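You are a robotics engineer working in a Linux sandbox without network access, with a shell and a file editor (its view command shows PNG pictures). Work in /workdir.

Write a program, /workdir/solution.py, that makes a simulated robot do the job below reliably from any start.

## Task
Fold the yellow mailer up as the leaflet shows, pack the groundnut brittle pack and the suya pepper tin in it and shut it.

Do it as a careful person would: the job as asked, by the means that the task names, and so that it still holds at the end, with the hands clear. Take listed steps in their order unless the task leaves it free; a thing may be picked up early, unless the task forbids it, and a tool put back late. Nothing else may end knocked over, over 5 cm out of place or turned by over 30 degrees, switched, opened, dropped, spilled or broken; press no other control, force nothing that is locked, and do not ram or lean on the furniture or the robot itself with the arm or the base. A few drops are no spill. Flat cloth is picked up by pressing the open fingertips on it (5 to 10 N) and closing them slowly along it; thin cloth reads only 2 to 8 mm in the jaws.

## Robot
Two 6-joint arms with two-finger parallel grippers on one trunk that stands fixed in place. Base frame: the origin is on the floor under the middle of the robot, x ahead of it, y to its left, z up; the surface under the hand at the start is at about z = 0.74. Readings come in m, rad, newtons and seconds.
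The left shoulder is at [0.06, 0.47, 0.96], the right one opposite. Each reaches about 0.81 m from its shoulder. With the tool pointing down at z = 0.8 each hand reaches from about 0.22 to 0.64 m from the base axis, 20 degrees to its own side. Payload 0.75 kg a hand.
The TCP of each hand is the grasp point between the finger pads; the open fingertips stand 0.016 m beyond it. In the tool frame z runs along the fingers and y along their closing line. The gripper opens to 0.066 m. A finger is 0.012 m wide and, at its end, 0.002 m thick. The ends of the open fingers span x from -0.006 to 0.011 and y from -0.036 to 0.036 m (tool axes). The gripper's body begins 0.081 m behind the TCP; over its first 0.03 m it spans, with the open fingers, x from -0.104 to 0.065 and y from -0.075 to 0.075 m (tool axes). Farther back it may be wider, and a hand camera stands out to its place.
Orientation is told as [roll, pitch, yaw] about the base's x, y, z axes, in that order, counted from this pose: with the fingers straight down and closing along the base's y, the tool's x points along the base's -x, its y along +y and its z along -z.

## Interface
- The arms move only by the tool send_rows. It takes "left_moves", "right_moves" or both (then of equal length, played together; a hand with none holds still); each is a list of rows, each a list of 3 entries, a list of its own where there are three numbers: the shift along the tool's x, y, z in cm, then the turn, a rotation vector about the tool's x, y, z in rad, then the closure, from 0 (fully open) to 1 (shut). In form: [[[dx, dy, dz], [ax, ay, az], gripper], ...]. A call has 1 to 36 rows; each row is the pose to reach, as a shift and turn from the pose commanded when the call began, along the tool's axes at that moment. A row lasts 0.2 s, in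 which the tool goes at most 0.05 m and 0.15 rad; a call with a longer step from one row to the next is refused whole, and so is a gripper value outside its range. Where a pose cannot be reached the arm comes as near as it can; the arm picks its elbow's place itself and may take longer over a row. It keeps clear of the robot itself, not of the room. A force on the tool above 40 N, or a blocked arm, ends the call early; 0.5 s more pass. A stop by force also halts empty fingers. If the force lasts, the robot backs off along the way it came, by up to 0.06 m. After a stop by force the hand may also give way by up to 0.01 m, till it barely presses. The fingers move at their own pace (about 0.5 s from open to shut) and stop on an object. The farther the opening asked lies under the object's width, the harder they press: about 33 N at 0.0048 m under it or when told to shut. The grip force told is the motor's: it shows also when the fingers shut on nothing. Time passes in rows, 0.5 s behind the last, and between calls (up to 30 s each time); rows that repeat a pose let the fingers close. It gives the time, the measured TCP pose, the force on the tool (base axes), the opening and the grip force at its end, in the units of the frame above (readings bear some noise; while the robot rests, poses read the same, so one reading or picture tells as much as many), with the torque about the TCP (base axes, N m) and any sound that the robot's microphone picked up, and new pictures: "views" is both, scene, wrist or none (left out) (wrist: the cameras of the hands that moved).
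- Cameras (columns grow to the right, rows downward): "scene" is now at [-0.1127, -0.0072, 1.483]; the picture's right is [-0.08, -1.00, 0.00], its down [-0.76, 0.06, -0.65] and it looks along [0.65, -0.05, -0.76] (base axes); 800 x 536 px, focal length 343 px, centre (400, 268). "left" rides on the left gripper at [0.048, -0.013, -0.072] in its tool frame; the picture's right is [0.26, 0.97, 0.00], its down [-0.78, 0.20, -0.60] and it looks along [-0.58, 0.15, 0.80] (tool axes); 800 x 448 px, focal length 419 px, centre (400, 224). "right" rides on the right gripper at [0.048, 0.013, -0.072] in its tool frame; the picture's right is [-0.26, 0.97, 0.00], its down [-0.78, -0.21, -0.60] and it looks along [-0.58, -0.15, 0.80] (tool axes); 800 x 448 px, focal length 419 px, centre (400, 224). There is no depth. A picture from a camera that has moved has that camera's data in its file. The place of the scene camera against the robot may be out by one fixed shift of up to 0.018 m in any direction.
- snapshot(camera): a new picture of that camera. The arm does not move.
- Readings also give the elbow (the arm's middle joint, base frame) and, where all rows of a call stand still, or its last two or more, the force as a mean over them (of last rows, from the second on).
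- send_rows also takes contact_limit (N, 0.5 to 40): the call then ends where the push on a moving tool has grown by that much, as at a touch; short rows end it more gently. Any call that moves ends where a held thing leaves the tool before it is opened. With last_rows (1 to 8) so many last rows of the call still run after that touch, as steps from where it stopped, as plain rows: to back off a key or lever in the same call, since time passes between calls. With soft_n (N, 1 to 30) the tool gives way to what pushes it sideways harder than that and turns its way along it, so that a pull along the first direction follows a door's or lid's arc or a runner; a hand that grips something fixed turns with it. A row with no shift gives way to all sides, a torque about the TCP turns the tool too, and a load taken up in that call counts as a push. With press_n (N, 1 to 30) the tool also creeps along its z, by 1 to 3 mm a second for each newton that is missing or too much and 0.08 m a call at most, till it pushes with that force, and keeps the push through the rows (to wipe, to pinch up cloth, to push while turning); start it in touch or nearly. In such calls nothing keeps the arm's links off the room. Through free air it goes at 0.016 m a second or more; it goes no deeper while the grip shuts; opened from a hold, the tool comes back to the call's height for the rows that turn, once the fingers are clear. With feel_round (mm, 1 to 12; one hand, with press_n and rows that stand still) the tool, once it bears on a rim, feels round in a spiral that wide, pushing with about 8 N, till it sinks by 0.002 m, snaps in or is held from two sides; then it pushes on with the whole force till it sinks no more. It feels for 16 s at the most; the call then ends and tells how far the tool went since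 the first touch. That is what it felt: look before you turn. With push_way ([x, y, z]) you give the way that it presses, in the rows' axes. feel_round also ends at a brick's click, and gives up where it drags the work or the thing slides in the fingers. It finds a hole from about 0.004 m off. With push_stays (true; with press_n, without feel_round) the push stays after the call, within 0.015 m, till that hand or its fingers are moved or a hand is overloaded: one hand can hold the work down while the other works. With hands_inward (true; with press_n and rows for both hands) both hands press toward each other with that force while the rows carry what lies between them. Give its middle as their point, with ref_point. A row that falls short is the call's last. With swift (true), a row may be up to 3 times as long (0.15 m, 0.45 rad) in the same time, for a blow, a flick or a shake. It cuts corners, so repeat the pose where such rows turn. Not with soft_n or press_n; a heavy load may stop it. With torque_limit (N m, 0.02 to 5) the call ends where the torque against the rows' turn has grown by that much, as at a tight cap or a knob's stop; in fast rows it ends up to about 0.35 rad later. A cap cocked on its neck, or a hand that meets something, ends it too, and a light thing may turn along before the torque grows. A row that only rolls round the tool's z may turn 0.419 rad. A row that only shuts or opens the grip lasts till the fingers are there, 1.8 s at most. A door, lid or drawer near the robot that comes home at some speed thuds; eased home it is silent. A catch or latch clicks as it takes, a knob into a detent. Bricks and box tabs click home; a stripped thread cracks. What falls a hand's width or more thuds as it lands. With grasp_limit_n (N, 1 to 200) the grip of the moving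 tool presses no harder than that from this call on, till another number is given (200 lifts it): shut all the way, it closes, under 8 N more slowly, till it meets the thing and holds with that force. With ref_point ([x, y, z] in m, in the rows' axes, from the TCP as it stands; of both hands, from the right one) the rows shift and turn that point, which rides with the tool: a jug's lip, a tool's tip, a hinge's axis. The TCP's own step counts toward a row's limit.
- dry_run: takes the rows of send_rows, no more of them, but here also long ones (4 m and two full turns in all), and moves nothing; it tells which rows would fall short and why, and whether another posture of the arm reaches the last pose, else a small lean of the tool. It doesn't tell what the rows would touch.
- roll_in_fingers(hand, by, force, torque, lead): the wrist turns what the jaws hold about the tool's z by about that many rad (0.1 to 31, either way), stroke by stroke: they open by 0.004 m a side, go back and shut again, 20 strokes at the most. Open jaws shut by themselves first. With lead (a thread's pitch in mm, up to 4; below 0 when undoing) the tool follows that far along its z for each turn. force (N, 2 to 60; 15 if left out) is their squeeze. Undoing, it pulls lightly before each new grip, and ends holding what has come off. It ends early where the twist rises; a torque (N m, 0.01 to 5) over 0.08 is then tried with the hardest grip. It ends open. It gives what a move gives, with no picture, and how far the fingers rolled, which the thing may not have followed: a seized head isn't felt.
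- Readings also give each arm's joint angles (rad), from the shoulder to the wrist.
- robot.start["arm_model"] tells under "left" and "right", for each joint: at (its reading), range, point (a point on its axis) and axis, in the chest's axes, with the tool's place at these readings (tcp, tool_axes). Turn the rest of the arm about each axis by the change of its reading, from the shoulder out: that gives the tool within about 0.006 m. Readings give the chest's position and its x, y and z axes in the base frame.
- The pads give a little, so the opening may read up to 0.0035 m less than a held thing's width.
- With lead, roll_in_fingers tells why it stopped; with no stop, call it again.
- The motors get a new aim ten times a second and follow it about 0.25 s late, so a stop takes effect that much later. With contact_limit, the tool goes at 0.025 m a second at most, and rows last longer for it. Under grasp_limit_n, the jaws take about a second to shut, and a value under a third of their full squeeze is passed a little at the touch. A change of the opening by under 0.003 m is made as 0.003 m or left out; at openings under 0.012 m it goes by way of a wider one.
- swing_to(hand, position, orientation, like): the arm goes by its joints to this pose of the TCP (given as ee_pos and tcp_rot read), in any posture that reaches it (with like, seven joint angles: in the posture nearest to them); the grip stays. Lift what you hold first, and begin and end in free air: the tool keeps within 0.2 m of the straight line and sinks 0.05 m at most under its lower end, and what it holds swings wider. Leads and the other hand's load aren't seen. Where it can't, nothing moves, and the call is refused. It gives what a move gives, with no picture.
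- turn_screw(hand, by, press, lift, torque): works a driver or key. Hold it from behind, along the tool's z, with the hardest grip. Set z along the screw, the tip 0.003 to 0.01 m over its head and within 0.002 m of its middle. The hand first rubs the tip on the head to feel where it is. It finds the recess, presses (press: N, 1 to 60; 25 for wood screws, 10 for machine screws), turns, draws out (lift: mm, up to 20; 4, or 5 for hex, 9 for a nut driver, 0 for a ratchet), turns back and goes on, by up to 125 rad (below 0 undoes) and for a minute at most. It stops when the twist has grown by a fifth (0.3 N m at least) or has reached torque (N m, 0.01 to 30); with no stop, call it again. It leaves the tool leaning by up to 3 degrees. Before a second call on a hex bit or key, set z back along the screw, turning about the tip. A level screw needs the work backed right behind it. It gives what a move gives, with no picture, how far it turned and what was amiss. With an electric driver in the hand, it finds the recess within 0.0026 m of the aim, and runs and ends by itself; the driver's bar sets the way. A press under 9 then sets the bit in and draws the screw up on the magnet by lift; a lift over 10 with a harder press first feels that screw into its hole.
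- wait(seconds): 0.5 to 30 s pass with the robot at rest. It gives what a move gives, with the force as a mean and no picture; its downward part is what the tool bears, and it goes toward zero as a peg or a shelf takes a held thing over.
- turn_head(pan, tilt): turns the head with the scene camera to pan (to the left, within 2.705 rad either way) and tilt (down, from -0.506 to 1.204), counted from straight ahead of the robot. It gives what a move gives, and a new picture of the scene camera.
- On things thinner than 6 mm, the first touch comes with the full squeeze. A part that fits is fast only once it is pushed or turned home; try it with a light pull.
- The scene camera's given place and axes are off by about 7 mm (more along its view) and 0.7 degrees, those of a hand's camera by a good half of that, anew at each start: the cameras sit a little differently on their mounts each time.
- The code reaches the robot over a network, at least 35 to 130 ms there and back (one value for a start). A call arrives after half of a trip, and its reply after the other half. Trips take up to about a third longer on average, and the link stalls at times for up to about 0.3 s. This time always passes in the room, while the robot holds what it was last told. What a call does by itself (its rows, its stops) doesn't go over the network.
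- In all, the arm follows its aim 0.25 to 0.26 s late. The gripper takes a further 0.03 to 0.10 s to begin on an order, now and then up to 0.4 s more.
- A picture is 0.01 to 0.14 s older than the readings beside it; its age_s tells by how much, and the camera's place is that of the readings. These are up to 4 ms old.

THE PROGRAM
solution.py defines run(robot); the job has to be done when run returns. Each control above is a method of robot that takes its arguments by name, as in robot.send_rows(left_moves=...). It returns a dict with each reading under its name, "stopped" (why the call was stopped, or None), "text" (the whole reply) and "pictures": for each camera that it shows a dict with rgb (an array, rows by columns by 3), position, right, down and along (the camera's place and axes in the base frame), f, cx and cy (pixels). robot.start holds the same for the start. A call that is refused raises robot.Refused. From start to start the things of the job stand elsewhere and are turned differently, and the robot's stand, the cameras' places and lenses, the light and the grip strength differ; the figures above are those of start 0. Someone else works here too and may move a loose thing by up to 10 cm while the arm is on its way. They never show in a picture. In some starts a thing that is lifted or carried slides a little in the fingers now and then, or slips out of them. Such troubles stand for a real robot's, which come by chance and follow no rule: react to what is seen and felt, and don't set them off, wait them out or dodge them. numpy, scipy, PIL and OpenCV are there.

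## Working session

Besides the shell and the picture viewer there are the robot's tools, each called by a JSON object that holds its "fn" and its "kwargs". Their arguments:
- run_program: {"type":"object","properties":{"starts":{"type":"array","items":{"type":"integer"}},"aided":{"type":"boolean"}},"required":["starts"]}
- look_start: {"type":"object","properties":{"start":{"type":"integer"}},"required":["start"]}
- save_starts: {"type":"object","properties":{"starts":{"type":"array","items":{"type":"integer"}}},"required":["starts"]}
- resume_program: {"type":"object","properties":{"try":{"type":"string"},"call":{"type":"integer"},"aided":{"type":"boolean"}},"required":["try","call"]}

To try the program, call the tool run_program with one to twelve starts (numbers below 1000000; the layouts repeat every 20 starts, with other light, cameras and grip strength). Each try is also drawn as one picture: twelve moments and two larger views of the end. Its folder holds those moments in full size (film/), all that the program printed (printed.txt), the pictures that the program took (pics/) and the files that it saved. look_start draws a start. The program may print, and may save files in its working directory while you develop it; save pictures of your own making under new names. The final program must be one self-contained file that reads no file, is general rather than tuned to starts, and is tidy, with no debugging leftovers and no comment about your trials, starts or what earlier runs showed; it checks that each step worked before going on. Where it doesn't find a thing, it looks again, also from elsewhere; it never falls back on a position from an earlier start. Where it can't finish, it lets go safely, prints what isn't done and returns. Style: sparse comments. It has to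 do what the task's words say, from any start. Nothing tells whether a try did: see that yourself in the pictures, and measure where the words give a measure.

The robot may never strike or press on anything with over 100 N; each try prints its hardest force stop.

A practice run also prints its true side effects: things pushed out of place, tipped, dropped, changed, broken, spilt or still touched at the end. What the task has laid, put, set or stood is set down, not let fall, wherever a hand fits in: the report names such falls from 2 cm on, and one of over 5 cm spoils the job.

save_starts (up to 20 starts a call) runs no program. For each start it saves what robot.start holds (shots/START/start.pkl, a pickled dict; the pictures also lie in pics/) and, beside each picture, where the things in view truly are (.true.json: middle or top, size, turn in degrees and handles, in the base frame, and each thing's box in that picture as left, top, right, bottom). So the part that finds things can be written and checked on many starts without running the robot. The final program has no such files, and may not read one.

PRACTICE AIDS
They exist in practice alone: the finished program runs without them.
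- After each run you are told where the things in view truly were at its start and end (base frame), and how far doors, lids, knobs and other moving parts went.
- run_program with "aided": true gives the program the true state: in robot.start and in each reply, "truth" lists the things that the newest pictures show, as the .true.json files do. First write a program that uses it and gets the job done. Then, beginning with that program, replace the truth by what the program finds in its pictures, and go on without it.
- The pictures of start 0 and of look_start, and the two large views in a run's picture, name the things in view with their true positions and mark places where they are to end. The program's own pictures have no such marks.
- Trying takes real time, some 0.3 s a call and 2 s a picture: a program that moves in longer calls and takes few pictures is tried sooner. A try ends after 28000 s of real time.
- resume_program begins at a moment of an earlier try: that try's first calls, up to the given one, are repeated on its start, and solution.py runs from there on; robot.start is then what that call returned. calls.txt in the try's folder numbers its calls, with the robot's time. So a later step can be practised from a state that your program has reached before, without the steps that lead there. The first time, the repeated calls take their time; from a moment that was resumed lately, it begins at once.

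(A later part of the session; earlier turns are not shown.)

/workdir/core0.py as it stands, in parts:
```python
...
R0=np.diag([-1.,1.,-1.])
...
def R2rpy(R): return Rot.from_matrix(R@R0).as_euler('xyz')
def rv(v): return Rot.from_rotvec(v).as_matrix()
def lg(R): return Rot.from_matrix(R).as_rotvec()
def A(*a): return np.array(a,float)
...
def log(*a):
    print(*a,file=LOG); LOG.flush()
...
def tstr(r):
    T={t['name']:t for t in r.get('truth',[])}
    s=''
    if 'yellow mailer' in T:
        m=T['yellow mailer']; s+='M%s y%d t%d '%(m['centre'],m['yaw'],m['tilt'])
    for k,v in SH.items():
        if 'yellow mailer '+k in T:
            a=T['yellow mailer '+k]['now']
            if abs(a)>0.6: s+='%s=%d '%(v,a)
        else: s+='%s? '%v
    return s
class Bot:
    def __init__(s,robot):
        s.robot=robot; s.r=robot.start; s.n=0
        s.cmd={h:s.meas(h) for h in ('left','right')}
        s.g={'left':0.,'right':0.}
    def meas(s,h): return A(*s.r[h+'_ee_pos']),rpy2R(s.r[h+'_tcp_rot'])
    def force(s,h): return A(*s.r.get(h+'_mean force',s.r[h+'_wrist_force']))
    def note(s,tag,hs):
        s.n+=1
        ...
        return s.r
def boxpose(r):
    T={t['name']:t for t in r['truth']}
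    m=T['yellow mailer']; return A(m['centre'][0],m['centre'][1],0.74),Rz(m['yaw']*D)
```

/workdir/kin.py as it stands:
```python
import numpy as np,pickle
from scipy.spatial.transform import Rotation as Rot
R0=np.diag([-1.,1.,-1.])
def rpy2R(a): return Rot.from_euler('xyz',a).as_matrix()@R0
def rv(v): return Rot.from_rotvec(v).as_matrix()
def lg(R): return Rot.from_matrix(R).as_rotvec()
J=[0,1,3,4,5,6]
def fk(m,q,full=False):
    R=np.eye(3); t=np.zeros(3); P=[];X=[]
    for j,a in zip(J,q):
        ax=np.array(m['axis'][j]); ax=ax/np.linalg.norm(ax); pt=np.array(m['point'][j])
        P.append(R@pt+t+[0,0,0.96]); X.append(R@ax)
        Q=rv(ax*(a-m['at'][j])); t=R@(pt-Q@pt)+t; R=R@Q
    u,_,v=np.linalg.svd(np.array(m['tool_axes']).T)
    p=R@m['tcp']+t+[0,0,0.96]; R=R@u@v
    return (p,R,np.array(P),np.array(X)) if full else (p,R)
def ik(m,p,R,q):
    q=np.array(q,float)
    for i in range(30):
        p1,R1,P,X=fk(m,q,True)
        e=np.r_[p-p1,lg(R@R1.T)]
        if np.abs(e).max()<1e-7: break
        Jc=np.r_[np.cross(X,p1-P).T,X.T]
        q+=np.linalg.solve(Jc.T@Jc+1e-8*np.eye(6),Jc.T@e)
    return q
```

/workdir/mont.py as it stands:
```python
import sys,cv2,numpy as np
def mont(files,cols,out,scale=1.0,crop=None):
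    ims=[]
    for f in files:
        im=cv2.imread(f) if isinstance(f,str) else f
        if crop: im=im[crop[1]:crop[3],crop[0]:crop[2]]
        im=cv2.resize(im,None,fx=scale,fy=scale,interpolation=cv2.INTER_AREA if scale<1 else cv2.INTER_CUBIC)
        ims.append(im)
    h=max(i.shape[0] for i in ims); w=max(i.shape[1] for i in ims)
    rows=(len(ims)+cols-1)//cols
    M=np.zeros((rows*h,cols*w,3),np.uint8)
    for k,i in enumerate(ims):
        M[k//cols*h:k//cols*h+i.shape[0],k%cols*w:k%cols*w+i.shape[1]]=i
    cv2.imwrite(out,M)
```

View /workdir/m1.png

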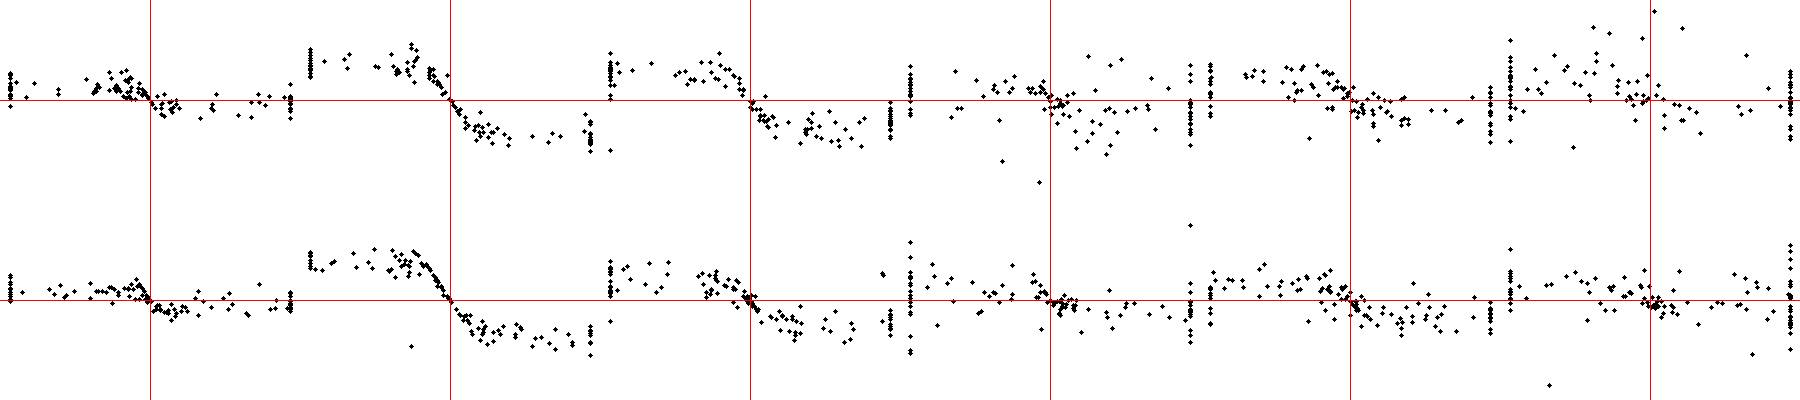

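```bash
cd /workdir; cat > fit2.py <<'E'
from kin import *
from scipy.optimize import least_squares
np.set_printoptions(precision=4,suppress=True,linewidth=200)
data,pics,am,tr=pickle.load(open(f'/workdir/runs/004_start12/id.pkl','rb'))
data=[d for d in data if d[0]!='swp']
for h in ['left','right']:
    m=am[h]; rows=[];prev=None
    for i,(tag,r,cmd) in enumerate(data):
        q=np.array(r[h+'_joint angles'])[J]; q=ik(m,np.array(r[h+'_ee_pos']),rpy2R(r[h+'_tcp_rot']),q)*0+q; qc=ik(m,*cmd[h],q)
        p,R,P,X=fk(m,q,True)
        g=np.array([[np.cross(X[j],c-P[j])[2] if j<=i else 0 for i,c in ((1,P[2]),(3,P[4]),(5,p))] for j in range(6)])
        Jc=np.r_[np.cross(X,p-P).T,X.T]
        if prev is not None: rows.append((q,qc,prev,g,Jc,tag))
        prev=q
    def res(x):
        out=[]
        for q,qc,prev,g,Jc,tag in rows:
            sag=np.array([0,g[1]@[x[6],x[7],0],g[2,1]*x[8],g[3,2]*x[9],g[4,2]*x[10],0])
            t=qc+sag+np.linalg.solve(Jc,x[11:17])
            d=t-prev
            pred=t-x[:6]*np.tanh(d/x[:6]/x[17])
            out.append(Jc@(q-pred)*[1000,1000,1000,200,200,200])
        return np.array(out)
    f=least_squares(lambda x:res(x).ravel(),np.r_[.003,.012,.008,.003,.004,.003,-.02,-.03,-.03,-.04,-.03,np.zeros(6),1],loss='soft_l1')
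    print(h,f.x); r=res(f.x); print(r.std(0)); print(np.c_[r[:24],np.array([w[0]-w[1] for w in rows[:24]])*1000].round(1))
E
python3 fit2.py
```

```text
left [ 0.0027  0.011   0.0073  0.0029  0.004   0.003  -0.0323 -0.0213 -0.0407 -0.0357 -0.0278  0.0001 -0.0005 -0.     -0.0002  0.0003  0.0001  0.8802]
[1.0138 0.9442 0.9671 0.65   0.6271 0.6748]
[[  2.4   1.7   0.1   0.9  -0.2   1.9  -2.3   0.9  -1.7  -9.3  -2.    5. ]
 [  0.7   0.2   0.4  -0.7  -0.2   0.    1.2  11.4  -2.5  -3.6  -1.5  -0.2]
 [ -0.2   0.3  -0.2  -0.3  -0.2  -0.5   2.9  23.   -1.5  -2.7  -2.1  -1.2]
 [ -0.4   0.7   0.4   0.2   0.6  -0.8   2.4  19.5  -2.  -10.7  -1.9   6.6]
 [  0.6  -0.2   0.3  -0.9  -0.8  -0.2   2.6  14.    8.2   2.6  -2.9  -9.4]
 [  2.5  -0.7   0.3  -0.5  -0.4  -0.1   1.8  28.4 -10.6  -1.   -4.2  -1.8]
 [  1.5  -0.4   0.4  -1.4  -0.4   0.2   0.8  26.1  -5.1   6.1  -4.5  -3.9]
 [  5.9  -5.5   4.8  -2.3  -1.7  -0.2  -3.3  27.7 -10.4   6.3  13.5  -0.3]
 [  1.3  -0.4  -0.4   0.8  -0.4   0.    4.   26.9  -6.5 -15.8   8.2  15. ]
 [  1.9  -0.9  -0.9  -0.3  -0.2   0.7   2.3  29.7  -6.7  -1.8   3.    4.3]
 [  0.2  -1.   -0.5   0.3   0.2  -0.7  -0.8  26.7  -6.4   0.7   9.8  -2.6]
 [ -0.5   1.   -0.6  -0.1   0.7  -0.5   0.   11.4  12.9  13.    8.2 -15.9]
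 [  0.8  -0.7   0.8  -0.5  -0.4   0.3   0.6  15.9  -1.1  -3.6   5.7   5.9]
 [  0.2   0.7  -0.8  -0.    0.3  -0.3  -5.4  23.8  -0.3  10.7   6.8 -13.8]
 [ -0.1  -0.6   1.4  -0.5  -0.5   0.2   4.6   2.4  16.4  -3.7  -6.1   3.6]
 [  1.1   0.5   0.8   0.4  -0.2   0.4  -2.7   6.8  11.4  -6.7  -1.1   5. ]
 [  0.7   0.2   0.3  -0.   -0.6  -0.6  -2.9  14.9  -1.8  -7.6   4.7   1.3]
 [  0.5   0.5   1.4  -0.5  -0.4   0.3  -3.6   3.   16.7  -2.3  -4.8  -0.1]
 [ -0.5  -0.7   1.3  -0.8   0.2  -1.   -0.7   6.9  10.3  -3.8   3.2  -0.6]
 [  1.2   0.8   0.6  -0.4  -0.5  -0.4   0.2   7.1  13.1  -5.9  -1.6  -6.9]
 [  1.    1.5   0.2  -0.4  -0.4  -0.4  -6.3   7.   16.1   2.2  -1.9 -10. ]
 [  0.3   1.6  -1.2  -0.    0.2   0.4  -6.3  25.6   3.4   6.    2.1  -9.7]
 [ -0.9   1.8  -1.4   0.3   0.6   0.8   1.   15.8   7.4   5.5  -4.3   0.3]
 [ -0.1   1.2  -0.   -0.3  -0.7   1.1  -3.2  -1.7  21.3   0.8  -3.8  -0. ]]
right [ 0.0026  0.0111  0.0068  0.0034  0.0041  0.0022  0.0174 -0.0413 -0.0155 -0.023  -0.0088 -0.001  -0.0009 -0.0019 -0.0045  0.0042  0.0002  0.9145]
[0.9276 0.7685 1.1642 0.5716 0.6872 0.6728]
[[ -2.2   2.7  -0.9  -0.6  -0.5   1.9   5.2   6.9  10.6 -15.    4.5   9. ]
 [  1.6  -0.1   0.   -0.2  -0.3   0.2  -3.9   7.4   7.4  -5.3   0.5   2.4]
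 [  0.6  -0.3   0.5  -0.4  -0.5  -0.5  -1.8   4.4  11.8 -13.   -2.2  13.6]
 [ -0.7  -0.2  -0.4   0.   -0.   -0.3   3.5   4.1  17.   -7.5  -5.2   6.2]
 [ -0.2  -0.8  -0.3   0.5   0.4  -0.7   1.3   4.9  17.   -1.6  -4.1   2.6]
 [  0.3  -0.7  -0.2   0.3  -0.1   0.9  -5.6  16.3   1.   12.6   6.7 -18. ]
 [ -0.4  -1.8  -0.7  -1.   -0.5   1.2  -4.4   3.7  18.7  -1.7  -2.5  -8.4]
 [ -0.2  -0.   -0.8  -0.1  -0.6   1.1   3.8  29.1   0.3  -9.3  -6.1  -1.2]
 [  0.3   0.2  -1.    0.1  -0.1   0.6   1.6  31.3  -2.   -2.6   0.7  -4.8]
 [ -0.5  -0.1   0.2   0.    0.2  -0.5   2.9   6.3  16.5  -6.2  -5.7   4.9]
 [ -1.    0.7   1.   -0.4   0.1   1.1   0.5   4.7  10.9  -4.7   8.8   6.2]
 [  0.7   0.4   0.5   0.8  -1.2  -0.7  -2.6   3.5  16.7   3.   -3.8  -4. ]
 [ -0.4  -0.8  -0.9   0.1  -1.2   0.4  -0.2   4.3  21.2  -5.9 -12.2  -8.1]
 [  0.5  -0.1   1.4   0.1  -0.1   1.3  -3.2  12.6  -5.7 -10.6  11.5   0.6]
 [ -2.9  -1.3   6.7   1.4  -2.2   1.6   1.1   0.4  17.   -1.2  -6.7  -5.4]
 [  0.1   0.6   0.5   0.7   0.3  -0.3   0.3  17.2  -1.4  -1.4   3.1  -0.8]
 [  0.2   0.5  -0.2  -0.1   0.5   0.3  -2.   32.2  -4.7  -4.9   6.2  -2.6]
 [ -1.1  -2.    0.3  -1.1   0.6  -0.2  -3.2  24.    4.8  -7.1   6.4   0.7]
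 [  0.6  -0.    0.5   0.8  -0.9  -0.2  -3.3  24.6   2.1  -4.2  -1.9  -2.6]
 [  0.6  -1.5  -0.    0.4  -0.   -0.7  -7.   25.7   4.6  -3.2  -8.2  -2.2]
 [ -0.6  -1.1   0.2   0.5  -0.2   0.8   2.   24.2   4.2  -0.8  -0.1  -3.6]
 [ -3.9  -3.1  -3.8  -1.7   1.6  -1.2  -0.6   4.7  15.2  -7.1  -8.    0.5]
 [  1.    0.4   0.4   0.5  -0.7   0.   -3.3  14.    6.4   0.8  -7.1  -4.5]
 [ -0.7  -0.6  -0.2  -0.4   1.2  -0.1  -3.9  26.9  -1.5 -10.1   4.8   3.3]]
```

```bash
cd /workdir
cat > rect.py <<'E'
import numpy as np,cv2,pickle
def Hplane(p,c,yaw,z=0.743):
    R=np.array([p['right'],p['down'],p['along']]); K=np.array([[p['f'],0,p['cx']],[0,p['f'],p['cy']],[0,0,1]])
    ex=np.array([np.cos(yaw),np.sin(yaw),0]); ey=np.array([-np.sin(yaw),np.cos(yaw),0])
    return K@R@np.c_[ex,ey,np.array([c[0],c[1],z])-p['position']]
def rect(p,c,yaw,s=2000):
    S=np.array([[1/s,0,-0.26],[0,-1/s,0.32],[0,0,1]])
    return cv2.warpPerspective(p['rgb'][:,:,::-1],Hplane(p,c,yaw)@S,(int(.52*s),int(.47*s)),flags=cv2.INTER_CUBIC|cv2.WARP_INVERSE_MAP)
if __name__=='__main__':
    from mont import mont
    data,pics,am,tr=pickle.load(open(f'/workdir/runs/004_start12/id.pkl','rb'))
    ims=[rect(pics[i][1],[0.306,0.016],np.radians(-80.6)) for i in (0,1,3,14)]
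    for im in ims:
        for x in range(-250,251,50): cv2.line(im,(2*(x+260),0),(2*(x+260),940),(255,0,0),1)
        for y in range(-100,301,50): cv2.line(im,(0,2*(320-y)),(1040,2*(320-y)),(255,0,0),1)
    mont(ims,2,'m1.png',0.9)
E
python3 rect.py
```

```text
(no output)
```

View /workdir/m1.png

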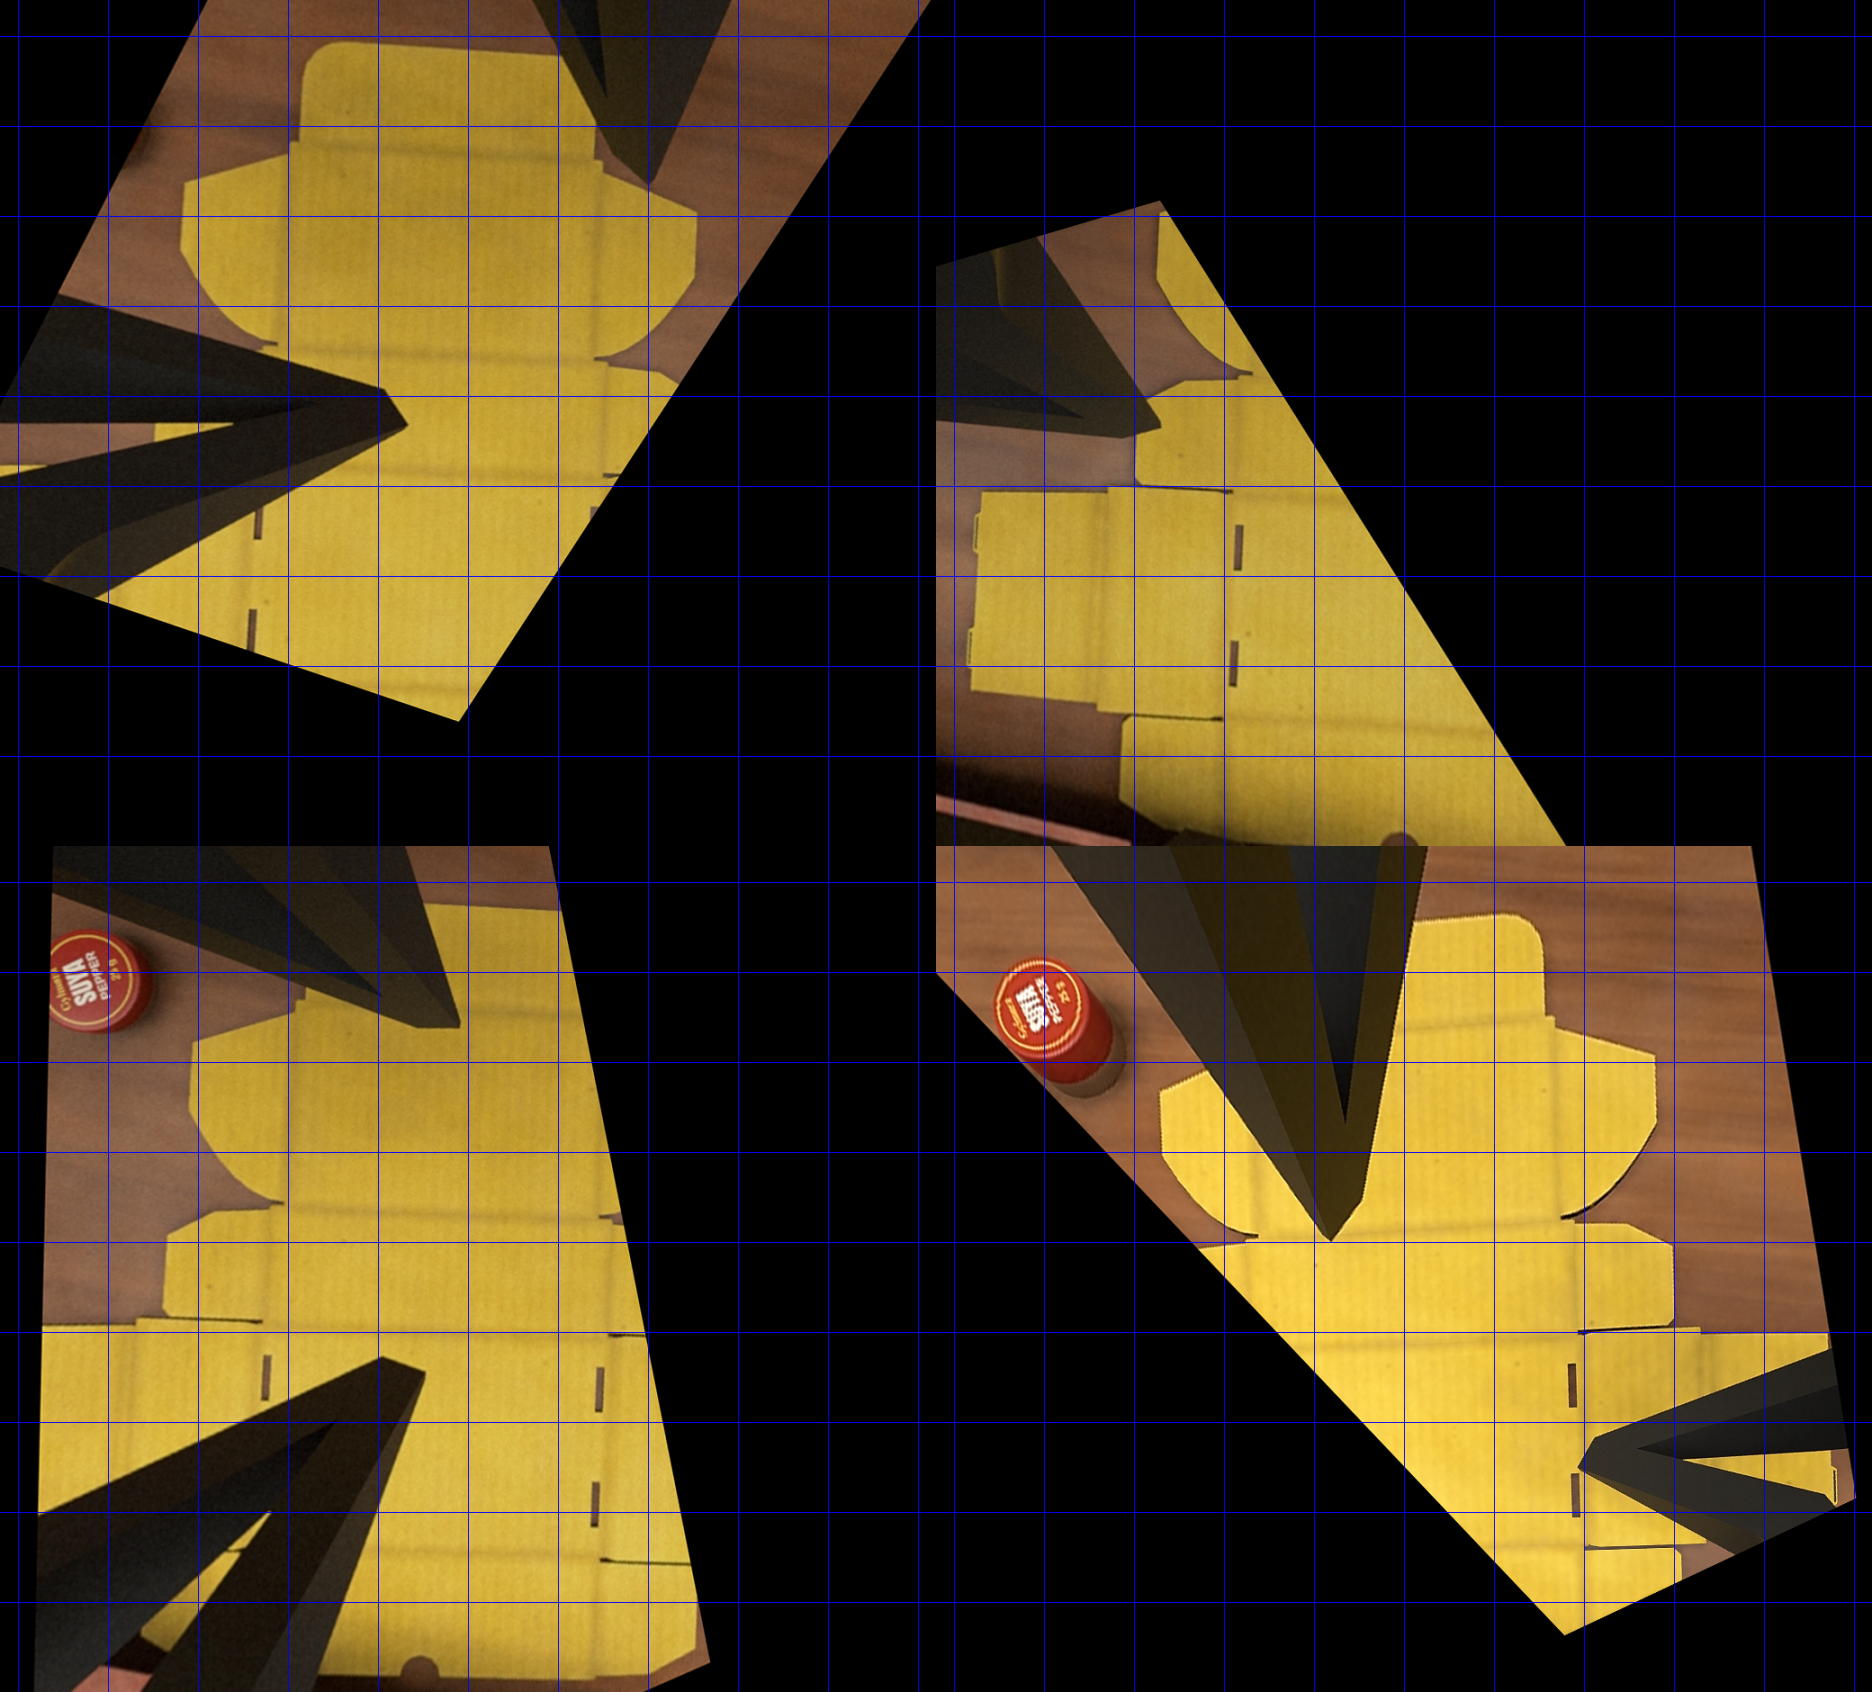

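```bash
cd /workdir; cat > fit3.py <<'E'
from kin import *
np.set_printoptions(precision=4,suppress=True,linewidth=200)
data,pics,am,tr=pickle.load(open(f'/workdir/runs/004_start12/id.pkl','rb'))
data=[d for d in data if d[0]!='swp']
for h in ['left','right']:
    m=am[h]; T=[];E=[];G=[]
    for i,(tag,r,cmd) in enumerate(data):
        q=np.array(r[h+'_joint angles'])[J]; qc=ik(m,*cmd[h],q)
        p,R,P,X=fk(m,q,True)
        g=np.array([[np.cross(X[j],c-P[j])[2] if j<=i else 0 for i,c in ((1,P[2]),(3,P[4]),(5,p))] for j in range(6)])
        Jc=np.r_[np.cross(X,p-P).T,X.T]
        T.append(Jc.T@np.r_[r[h+'_wrist_force'],r[h+'_ft_torque']]); E.append(q-qc); G.append(g)
    T=np.array(T);E=np.array(E);G=np.array(G)
    for j in range(6):
        Am=np.c_[T[:,j],G[:,j]]
        x=np.linalg.lstsq(Am,E[:,j],rcond=1e-4)[0]
        A2=np.c_[E[:,j],G[:,j]]; y=np.linalg.lstsq(A2,T[:,j],rcond=1e-4)[0]
        print(h,j,'K %.0f..%.0f'%(1/x[0],y[0]),x[1:],np.std(E[:,j]-Am@x).round(4),T[:,j].std().round(2))
E
python3 fit3.py
```

```text
left 0 K 675..25 [0. 0. 0.] 0.0037 0.53
left 1 K 150..23 [ 0.021  -0.0465  0.0039] 0.0096 0.62
left 2 K 211..170 [-0.     -0.0202 -0.0058] 0.0039 1.7
left 3 K -166..-5 [ 0.      0.     -0.0521] 0.0075 0.23
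left 4 K -457..-49 [ 0.     0.    -0.045] 0.0058 0.94
left 5 K -95..-0 [  0.       0.     -85.2259] 0.0085 0.06
right 0 K 806..23 [0. 0. 0.] 0.0033 0.46
right 1 K 106..20 [ 0.142  -0.1088  0.0208] 0.0091 0.47
right 2 K 271..188 [-0.     -0.0302  0.0013] 0.004 1.65
right 3 K 150..5 [-0.      0.     -0.0559] 0.0061 0.17
right 4 K -1036..-29 [ 0.      0.     -0.0151] 0.0056 1.0
right 5 K -288..-0 [  0.       0.     -22.8606] 0.0067 0.05
```

```bash
cd /workdir; python3 - <<'E'
s=open('core0.py').read()
a=s.index('class Bot'); b=s.index('def boxpose')
new='''
JI=[0,1,3,4,5,6]
PLAY=A(.0027,.011,.007,.003,.004,.003)
TIP=A(0.0025,0,0.016)
def ori(z,y):
    z=A(*z); z/=np.linalg.norm(z); y=A(*y); y=y-z*(y@z); y/=np.linalg.norm(y)
    return np.c_[np.cross(y,z),y,z]
class Arm:
    def __init__(s,m):
        s.at=A(*m['at'])[JI]; s.pt=np.array(m['point'])[JI]+[0,0,0.96]; s.ax=np.array(m['axis'])[JI]; s.ax/=np.linalg.norm(s.ax,axis=1)[:,None]
        u,_,v=np.linalg.svd(np.array(m['tool_axes']).T); s.R=u@v; s.p=A(*m['tcp'])+[0,0,0.96]; s.rng=np.array(m['range'])[JI]
    def fk(s,q):
        R=np.eye(3); t=np.zeros(3); P=[];X=[]
        Qs=Rot.from_rotvec(s.ax*(q-s.at)[:,None]).as_matrix()
        for Q,ax,pt in zip(Qs,s.ax,s.pt):
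            P.append(R@pt+t); X.append(R@ax); t=R@(pt-Q@pt)+t; R=R@Q
        return R@s.p+t,R@s.R,np.array(P),np.array(X)
    def ik(s,p,R,q):
        q=np.array(q,float)
        for i in range(40):
            p1,R1,P,X=s.fk(q); e=np.r_[p-p1,lg(R@R1.T)*0.2]
            if np.abs(e).max()<2e-5: break
            Jc=np.r_[np.cross(X,p1-P).T,X.T*0.2]
            d=np.linalg.solve(Jc.T@Jc+1e-6*np.eye(6),Jc.T@e); q+=d*min(1,0.4/np.abs(d).max())
        return q
    def sag(s,q):
        p,R,P,X=s.fk(q); lv=lambda j,c:np.cross(X[j],c-P[j])[2]
        return A(0,-.041*lv(1,P[4]),-.033*lv(2,P[4]),-.035*lv(3,p),-.025*lv(4,p),0)
class Bot:
    def __init__(s,robot):
        s.robot=robot; s.r=robot.start; s.n=0
        s.arm={h:Arm(ARM[h]) for h in ('left','right')}
        s.cmd={h:s.meas(h) for h in s.arm}
        s.g={h:0. for h in s.arm}; s.q={h:s.qm(h) for h in s.arm}; s.dir={h:np.zeros(6) for h in s.arm}
        s.des={h:s.tip(h) for h in s.arm}
        s.c=np.zeros(3); s.B=np.eye(3)
    def qm(s,h): return A(*s.r[h+'_joint angles'])[JI]
    def meas(s,h): return A(*s.r[h+'_ee_pos']),rpy2R(s.r[h+'_tcp_rot'])
    def tip(s,h):
        p,R=s.meas(h); return p+R@TIP,R
    def force(s,h): return A(*s.r.get(h+'_mean force',s.r[h+'_wrist_force']))
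    def note(s,tag,hs):
        s.n+=1
        t='%d %s '%(s.n,tag)
        for h in hs:
            p,R=s.tip(h); f=lambda v:' '.join('%.0f'%x for x in v)
            t+='|%s p(%s) e(%s) F(%s) w%.0f '%(h[0].upper(),f(s.B.T@(p-s.c)*1000),f(s.B.T@(p-s.des[h][0])*1000),f(s.B.T@s.force(h)),s.r[h+'_gripper_width']*1000)
        if s.r.get('stopped'): t+=' STOP '
        ex=[l for l in s.r['text'].split('\\n') if not l.startswith(('left_','right_','clock','chest','head','left joints','right joints','stops so'))]
        log(t,' '.join(ex)[:200],'#',tstr(s.r))
    def swing(s,h,p,R,like=None):
        kw={} if like is None else {'like':like}
        t=p-R@TIP
        s.r=s.robot.swing_to(hand=h,position=[float(v) for v in t],orientation=R2rpy(R).tolist(),**kw)
        s.cmd[h]=(t,R); s.des[h]=(p,R); s.q[h]=s.qm(h); s.dir[h]*=0; s.note('swing',[h])
    def snap(s,c):
        r=s.robot.snapshot(camera=c); s.n+=1; log(s.n,'snap',c,tstr(r)); return r
    def go(s,tag='',left=None,right=None,step=0.02,turn=0.11,hold=0,**kw):
        W={h:w for h,w in (('left',left),('right',right)) if w}
        n=max(len(w) for w in W.values())
        cur={h:(s.des[h][0],s.des[h][1],s.g[h]) for h in W}
        rows={h:[] for h in W}
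        for i in range(n):
            tg={}
            for h,w in W.items():
                t=w[min(i,len(w)-1)]
                tg[h]=tuple(c if v is None else v for c,v in zip(cur[h],t))
            k=max(1,max(int(np.ceil(max(np.linalg.norm(tg[h][0]-cur[h][0])/step,np.linalg.norm(lg(tg[h][1]@cur[h][1].T))/turn)-1e-6)) for h in W))
            for h in W:
                d=lg(tg[h][1]@cur[h][1].T); a=s.arm[h]
                for j in range(1,k+1):
                    f=j/k; p=cur[h][0]+f*(tg[h][0]-cur[h][0]); R=rv(d*f)@cur[h][1]
                    q=a.ik(p-R@TIP,R,s.q[h]); s.dir[h]=np.clip(s.dir[h]+(q-s.q[h])/(0.25*PLAY),-1,1); s.q[h]=q
                    pc,Rc=a.fk(q+PLAY*s.dir[h]-a.sag(q))[:2]
                    rows[h].append((pc,Rc,cur[h][2]+f*(tg[h][2]-cur[h][2]),p,R))
                cur[h]=tg[h]
        for h in W: rows[h]+=[rows[h][-1]]*hold
        N=len(next(iter(rows.values())))
        for a in range(0,N,36):
            args={}
            for h in W:
                p0,R=s.cmd[h]
                args[h+'_moves']=[[(R.T@(w[0]-p0)*100).tolist(),lg(R.T@w[1]).tolist(),float(np.clip(w[2],0,1))] for w in rows[h][a:a+36]]
            k2=dict(kw)
            if a+36<N: k2.pop('views',None)
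            s.r=s.robot.send_rows(**args,**k2)
            for h in W:
                w=rows[h][a:a+36][-1]; s.cmd[h]=w[:2]; s.g[h]=w[2]; s.des[h]=w[3:]
            s.note(tag,list(W))
            if s.r.get('stopped'):
                for h in W: s.cmd[h]=s.meas(h); s.des[h]=s.tip(h); s.q[h]=s.qm(h)
                break
        return s.r
    def P(s,x,y,z): return s.c+s.B@A(x,y,z)/1000
    def O(s,z,y): return s.B@ori(z,y)
'''
import pickle
am=pickle.load(open('shots/0/start.pkl','rb'))['arm_model']
open('core1.py','w').write(s[:a]+'ARM='+repr(am)+'\n'+new+s[b:])
E
sed -i "s/        else: s+='%s? '%v/        else: s+=''/" core1.py
cat > exp.py <<'E'
def run(robot):
    b=Bot(robot); b.c,b.B=boxpose(robot.start); P,O=b.P,b.O
    b.swing('right',A(0.36,-0.33,0.92),R0); b.swing('left',A(0.36,0.2,0.92),R0)
    b.snap('scene')
    Rl=O((0.45,0,-0.9),(-1,0,0))
    s45=np.sin(45*D)
    Rr=O((-s45,0,-s45),(-1,0,0))
    b.go('pre',left=[(P(0,0,40),Rl,1)],right=[(P(246,0,40),Rr,1)],hold=1)
    b.go('dn',left=[(P(0,0,8),Rl,1)],right=[(P(246,0,8),Rr,1)],hold=1,step=0.008)
    b.go('dn',left=[(P(0,0,-8),Rl,1)],right=[(P(246,0,-1),Rr,1)],hold=1,step=0.004)
    for x in (240,234,228,222):
        b.go('in',right=[(P(x,0,0),Rr,1)],hold=1,step=0.003)
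    b.go('lift',right=[(P(222,0,6),Rr,1)],hold=1,step=0.003,views='both')
    b.go('lift',right=[(P(222,0,14),Rr,1)],hold=1,step=0.003)
    b.go('lift',right=[(P(218,0,24),Rr,1)],hold=1,step=0.003,views='both')
    for a in (30,50,70,90,110):
        b.go('a%d'%a,right=[(P(98+100*np.cos(a*D),0,100*np.sin(a*D)),Rr,1)],hold=1,step=0.01)
        if a in(50,90):
            b.go('back',right=[(P(200,0,20),Rr,1)],hold=1,step=0.01,views='scene')
    b.go('back',right=[(P(200,0,60),Rr,1)],hold=1,step=0.01,views='scene')
    b.r=robot.wait(seconds=10); b.note('wait',[])
    robot.turn_head(pan=2.5,tilt=0)
E
cat core1.py exp.py > solution.py
```

```text
(no output)
```

{"fn": "run_program", "kwargs": {"starts": [17], "aided": true}}

```text
start 17: the program ran to its end; ended at 54 s after 23 calls; force stops 0; side effects: parcel is still touched; picture: runs/005_start17/film.png
truly, at the start (base frame, m): yellow mailer middle [0.357, -0.089, 0.741], turned -101.0 degrees; groundnut brittle pack middle [0.55, -0.298, 0.749], turned -146.0 degrees; yellow mailer inside top [0.361, -0.09, 0.743], turned -101.0 degrees; suya pepper tin middle [0.383, 0.213, 0.749], turned -62.0 degrees; yellow mailer right outer wall middle [0.332, -0.218, 0.741], turned to -0.0 degrees (shut 90.0, open 0.0); yellow mailer right wall top middle [0.325, -0.253, 0.741], turned to 0.0 degrees (shut 90.0, open 0.0); yellow mailer right back ear middle [0.422, -0.226, 0.741], turned to 0.0 degrees (shut 90.0, open 0.0); yellow mailer right inner wall middle [0.318, -0.287, 0.741], turned to 0.0 degrees (shut 90.0, open 0.0); yellow mailer right front ear middle [0.245, -0.191, 0.741], turned to -0.0 degrees (shut 90.0, open 0.0); yellow mailer left wall top middle [0.39, 0.075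, 0.741], turned to 0.0 degrees (shut 90.0, open 0.0); yellow mailer left inner wall middle [0.397, 0.109, 0.741], turned to 0.0 degrees (shut 90.0, open 0.0); yellow mailer left outer wall middle [0.383, 0.039, 0.741], turned to -0.0 degrees (shut 90.0, open 0.0); yellow mailer left front ear middle [0.292, 0.047, 0.741], turned to -0.0 degrees (shut 90.0, open 0.0); yellow mailer back wall middle [0.447, -0.107, 0.741], turned to -0.0 degrees (shut 90.0, open 0.0); yellow mailer right lid wing middle [0.514, -0.233, 0.741], turned to 0.0 degrees (shut 90.0, open 0.0); yellow mailer front wall middle [0.268, -0.071, 0.741], turned to 0.0 degrees (shut 90.0, open 0.0)
truly, at the end (base frame, m): yellow mailer middle [0.363, -0.089, 0.741], turned -101.0 degrees; groundnut brittle pack middle [0.55, -0.298, 0.749], turned -146.0 degrees; suya pepper tin middle [0.383, 0.213, 0.749], turned -62.0 degrees; yellow mailer right inner wall middle [0.324, -0.287, 0.742], turned to 0.0 degrees (shut 90.0, open 0.0); yellow mailer right wall top middle [0.331, -0.252, 0.742], turned to -0.0 degrees (shut 90.0, open 0.0); yellow mailer back wall middle [0.453, -0.106, 0.741], turned to 0.0 degrees (shut 90.0, open 0.0); yellow mailer right outer wall middle [0.338, -0.217, 0.742], turned to 0.0 degrees (shut 90.0, open 0.0); yellow mailer left outer wall middle [0.388, 0.04, 0.742], turned to 0.0 degrees (shut 90.0, open 0.0); yellow mailer right back ear middle [0.428, -0.225, 0.742], turned to 0.0 degrees (shut 90.0, open 0.0); yellow mailer left back ear middle [0.475, 0.013, 0.742], turned to 0.0 degrees (shut 90.0, open 0.0); yellow mailer left wall top middle [0.395, 0.075, 0.742], turned to 0.0 degrees (shut 90.0, open 0.0); yellow mailer lid middle [0.541, -0.124, 0.741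], turned to -0.0 degrees (shut 90.0, open 0.0); yellow mailer left inner wall middle [0.402, 0.11, 0.742], turned to -0.0 degrees (shut 90.0, open 0.0); yellow mailer left lid wing middle [0.563, -0.015, 0.742], turned to 0.0 degrees (shut 90.0, open 0.0); yellow mailer right lid wing middle [0.52, -0.233, 0.742], turned to 0.0 degrees (shut 90.0, open 0.0); yellow mailer tuck flap middle [0.626, -0.14, 0.741], turned to 0.0 degrees (shut 90.0, open 0.0)
truly, parts that move: yellow mailer right outer wall turns from 90 (shut) to 0 (open) degrees: -0 at the start, -0 to -0 on the way, 0 at the end; yellow mailer right wall top turns from 90 (shut) to 0 (open) degrees: 0 at the start, 0 to 0 on the way, -0 at the end; yellow mailer right back ear turns from 90 (shut) to 0 (open) degrees: 0 at the start, 0 to 0 on the way, 0 at the end; yellow mailer right inner wall turns from 90 (shut) to 0 (open) degrees: 0 at the start, 0 to 0 on the way, 0 at the end; yellow mailer right front ear turns from 90 (shut) to 0 (open) degrees: -0 at the start, -0 to -0 on the way, 0 at the end; yellow mailer left wall top turns from 90 (shut) to 0 (open) degrees: 0 at the start, 0 to 0 on the way, 0 at the end; yellow mailer left inner wall turns from 90 (shut) to 0 (open) degrees: 0 at the start, 0 to 0 on the way, -0 at the end; yellow mailer left outer wall turns from 90 (shut) to 0 (open) degrees: -0 at the start, -0 to -0 on the way, 0 at the end
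```

```bash
cd /workdir; cat $(ls -d runs/* | tail -1)/log.txt | cut -c1-260
```

```text
1 swing |R p(236 48 173) e(0 -1 -7) F(-5 6 0) w66   # M[0.357, -0.089, 0.741] y-101 t0 
2 swing |L p(-284 -54 168) e(-0 -2 -12) F(4 7 -0) w66   # M[0.357, -0.089, 0.741] y-101 t0 
3 snap scene M[0.357, -0.089, 0.741] y-101 t0 
4 pre |L p(1 -1 42) e(1 -1 2) F(-9 -8 1) w0 |R p(246 -1 40) e(-0 -1 0) F(-1 3 2) w0   # M[0.357, -0.089, 0.741] y-101 t0 
5 dn |L p(2 -0 11) e(2 -0 3) F(-7 -7 2) w0 |R p(247 -0 8) e(1 -0 -0) F(1 -3 4) w0   # M[0.357, -0.089, 0.741] y-101 t0 
6 dn |L p(5 3 5) e(5 3 13) F(-7 -7 10) w0 |R p(246 0 1) e(0 0 2) F(7 -6 15) w0   # M[0.359, -0.093, 0.741] y-101 t0 
7 in |R p(244 2 1) e(4 2 1) F(7 -4 3) w0   # M[0.359, -0.093, 0.741] y-101 t0 
8 in |R p(235 1 1) e(1 1 1) F(3 -3 2) w0   # M[0.359, -0.093, 0.741] y-101 t0 
9 in |R p(233 4 1) e(5 4 1) F(9 -2 5) w0   # M[0.36, -0.092, 0.741] y-101 t0 
10 in |R p(228 7 1) e(6 7 1) F(9 -3 8) w0   # M[0.362, -0.088, 0.741] y-101 t0 
11 lift |R p(223 -1 5) e(1 -1 -1) F(-0 4 -7) w0   # M[0.362, -0.087, 0.741] y-101 t0 
12 lift |R p(222 -0 14) e(-0 -0 0) F(-0 4 -6) w0   # M[0.362, -0.087, 0.741] y-101 t0 
13 lift |R p(218 -0 24) e(0 -0 0) F(-1 4 -7) w0   # M[0.363, -0.087, 0.741] y-101 t0 
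14 a30 |R p(185 -1 51) e(-0 -1 1) F(1 -0 -4) w0   # M[0.363, -0.087, 0.741] y-101 t0 
15 a50 |R p(162 -1 78) e(-1 -1 2) F(2 -1 -4) w0   # M[0.363, -0.087, 0.741] y-101 t0 
16 back |R p(200 -1 19) e(0 -1 -1) F(-1 1 2) w0   # M[0.363, -0.087, 0.741] y-101 t0 
17 a70 |R p(132 -0 95) e(-0 -0 1) F(2 -0 -6) w0   # M[0.363, -0.087, 0.741] y-101 t0 
18 a90 |R p(98 -1 99) e(-0 -1 -1) F(4 -4 1) w0   # M[0.363, -0.088, 0.741] y-101 t0 
19 back |R p(201 -1 19) e(1 -1 -1) F(-1 3 3) w0   # M[0.363, -0.088, 0.741] y-101 t0 
20 a110 |R p(64 -0 95) e(-0 -0 1) F(1 -0 -5) w0   # M[0.363, -0.088, 0.741] y-101 t0 
21 back |R p(200 -1 59) e(0 -1 -1) F(-1 1 3) w0   # M[0.363, -0.088, 0.741] y-101 t0 
22 wait   # M[0.363, -0.088, 0.741] y-101 t0 
```

```bash
cd /workdir; R=$(ls -d runs/* | tail -1); ls $R/pics/*.png; python3 -c "
from mont import *
mont(['$R/pics/011_right.png','$R/pics/011_left.png',cv2.resize(cv2.imread('$R/pics/011_scene.png')[200:424,250:650],None,fx=2,fy=2,interpolation=cv2.INTER_CUBIC),'$R/pics/013_right.png'],2,'m1.png',1)
"
```

```text
runs/005_start17/pics/000_left.png
runs/005_start17/pics/000_right.png
runs/005_start17/pics/000_scene.png
runs/005_start17/pics/003_scene.png
runs/005_start17/pics/013_right.png
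runs/005_start17/pics/013_scene.png
runs/005_start17/pics/015_right.png
runs/005_start17/pics/015_scene.png
runs/005_start17/pics/018_scene.png
runs/005_start17/pics/021_scene.png
runs/005_start17/pics/023_scene.png
runs/005_start17/pics/026_scene.png[ WARN:0@0.006] global loadsave.cpp:275 findDecoder imread_('runs/005_start17/pics/011_scene.png'): can't open/read file: check file path/integrity
Traceback (most recent call last):
  File "<string>", line 3, in <module>
    mont(['runs/005_start17/pics/011_right.png','runs/005_start17/pics/011_left.png',cv2.resize(cv2.imread('runs/005_start17/pics/011_scene.png')[200:424,250:650],None,fx=2,fy=2,interpolation=cv2.INTER_CUBIC),'runs/005_start17/pics/013_right.png'],2,'m1.png',1)
                                                                                                ~~~~~~~~~~~~~~~~~~~~~~~~~~~~~~~~~~~~~~~~~~~~~~~~~^^^^^^^^^^^^^^^^^
TypeError: 'NoneType' object is not subscriptable
```

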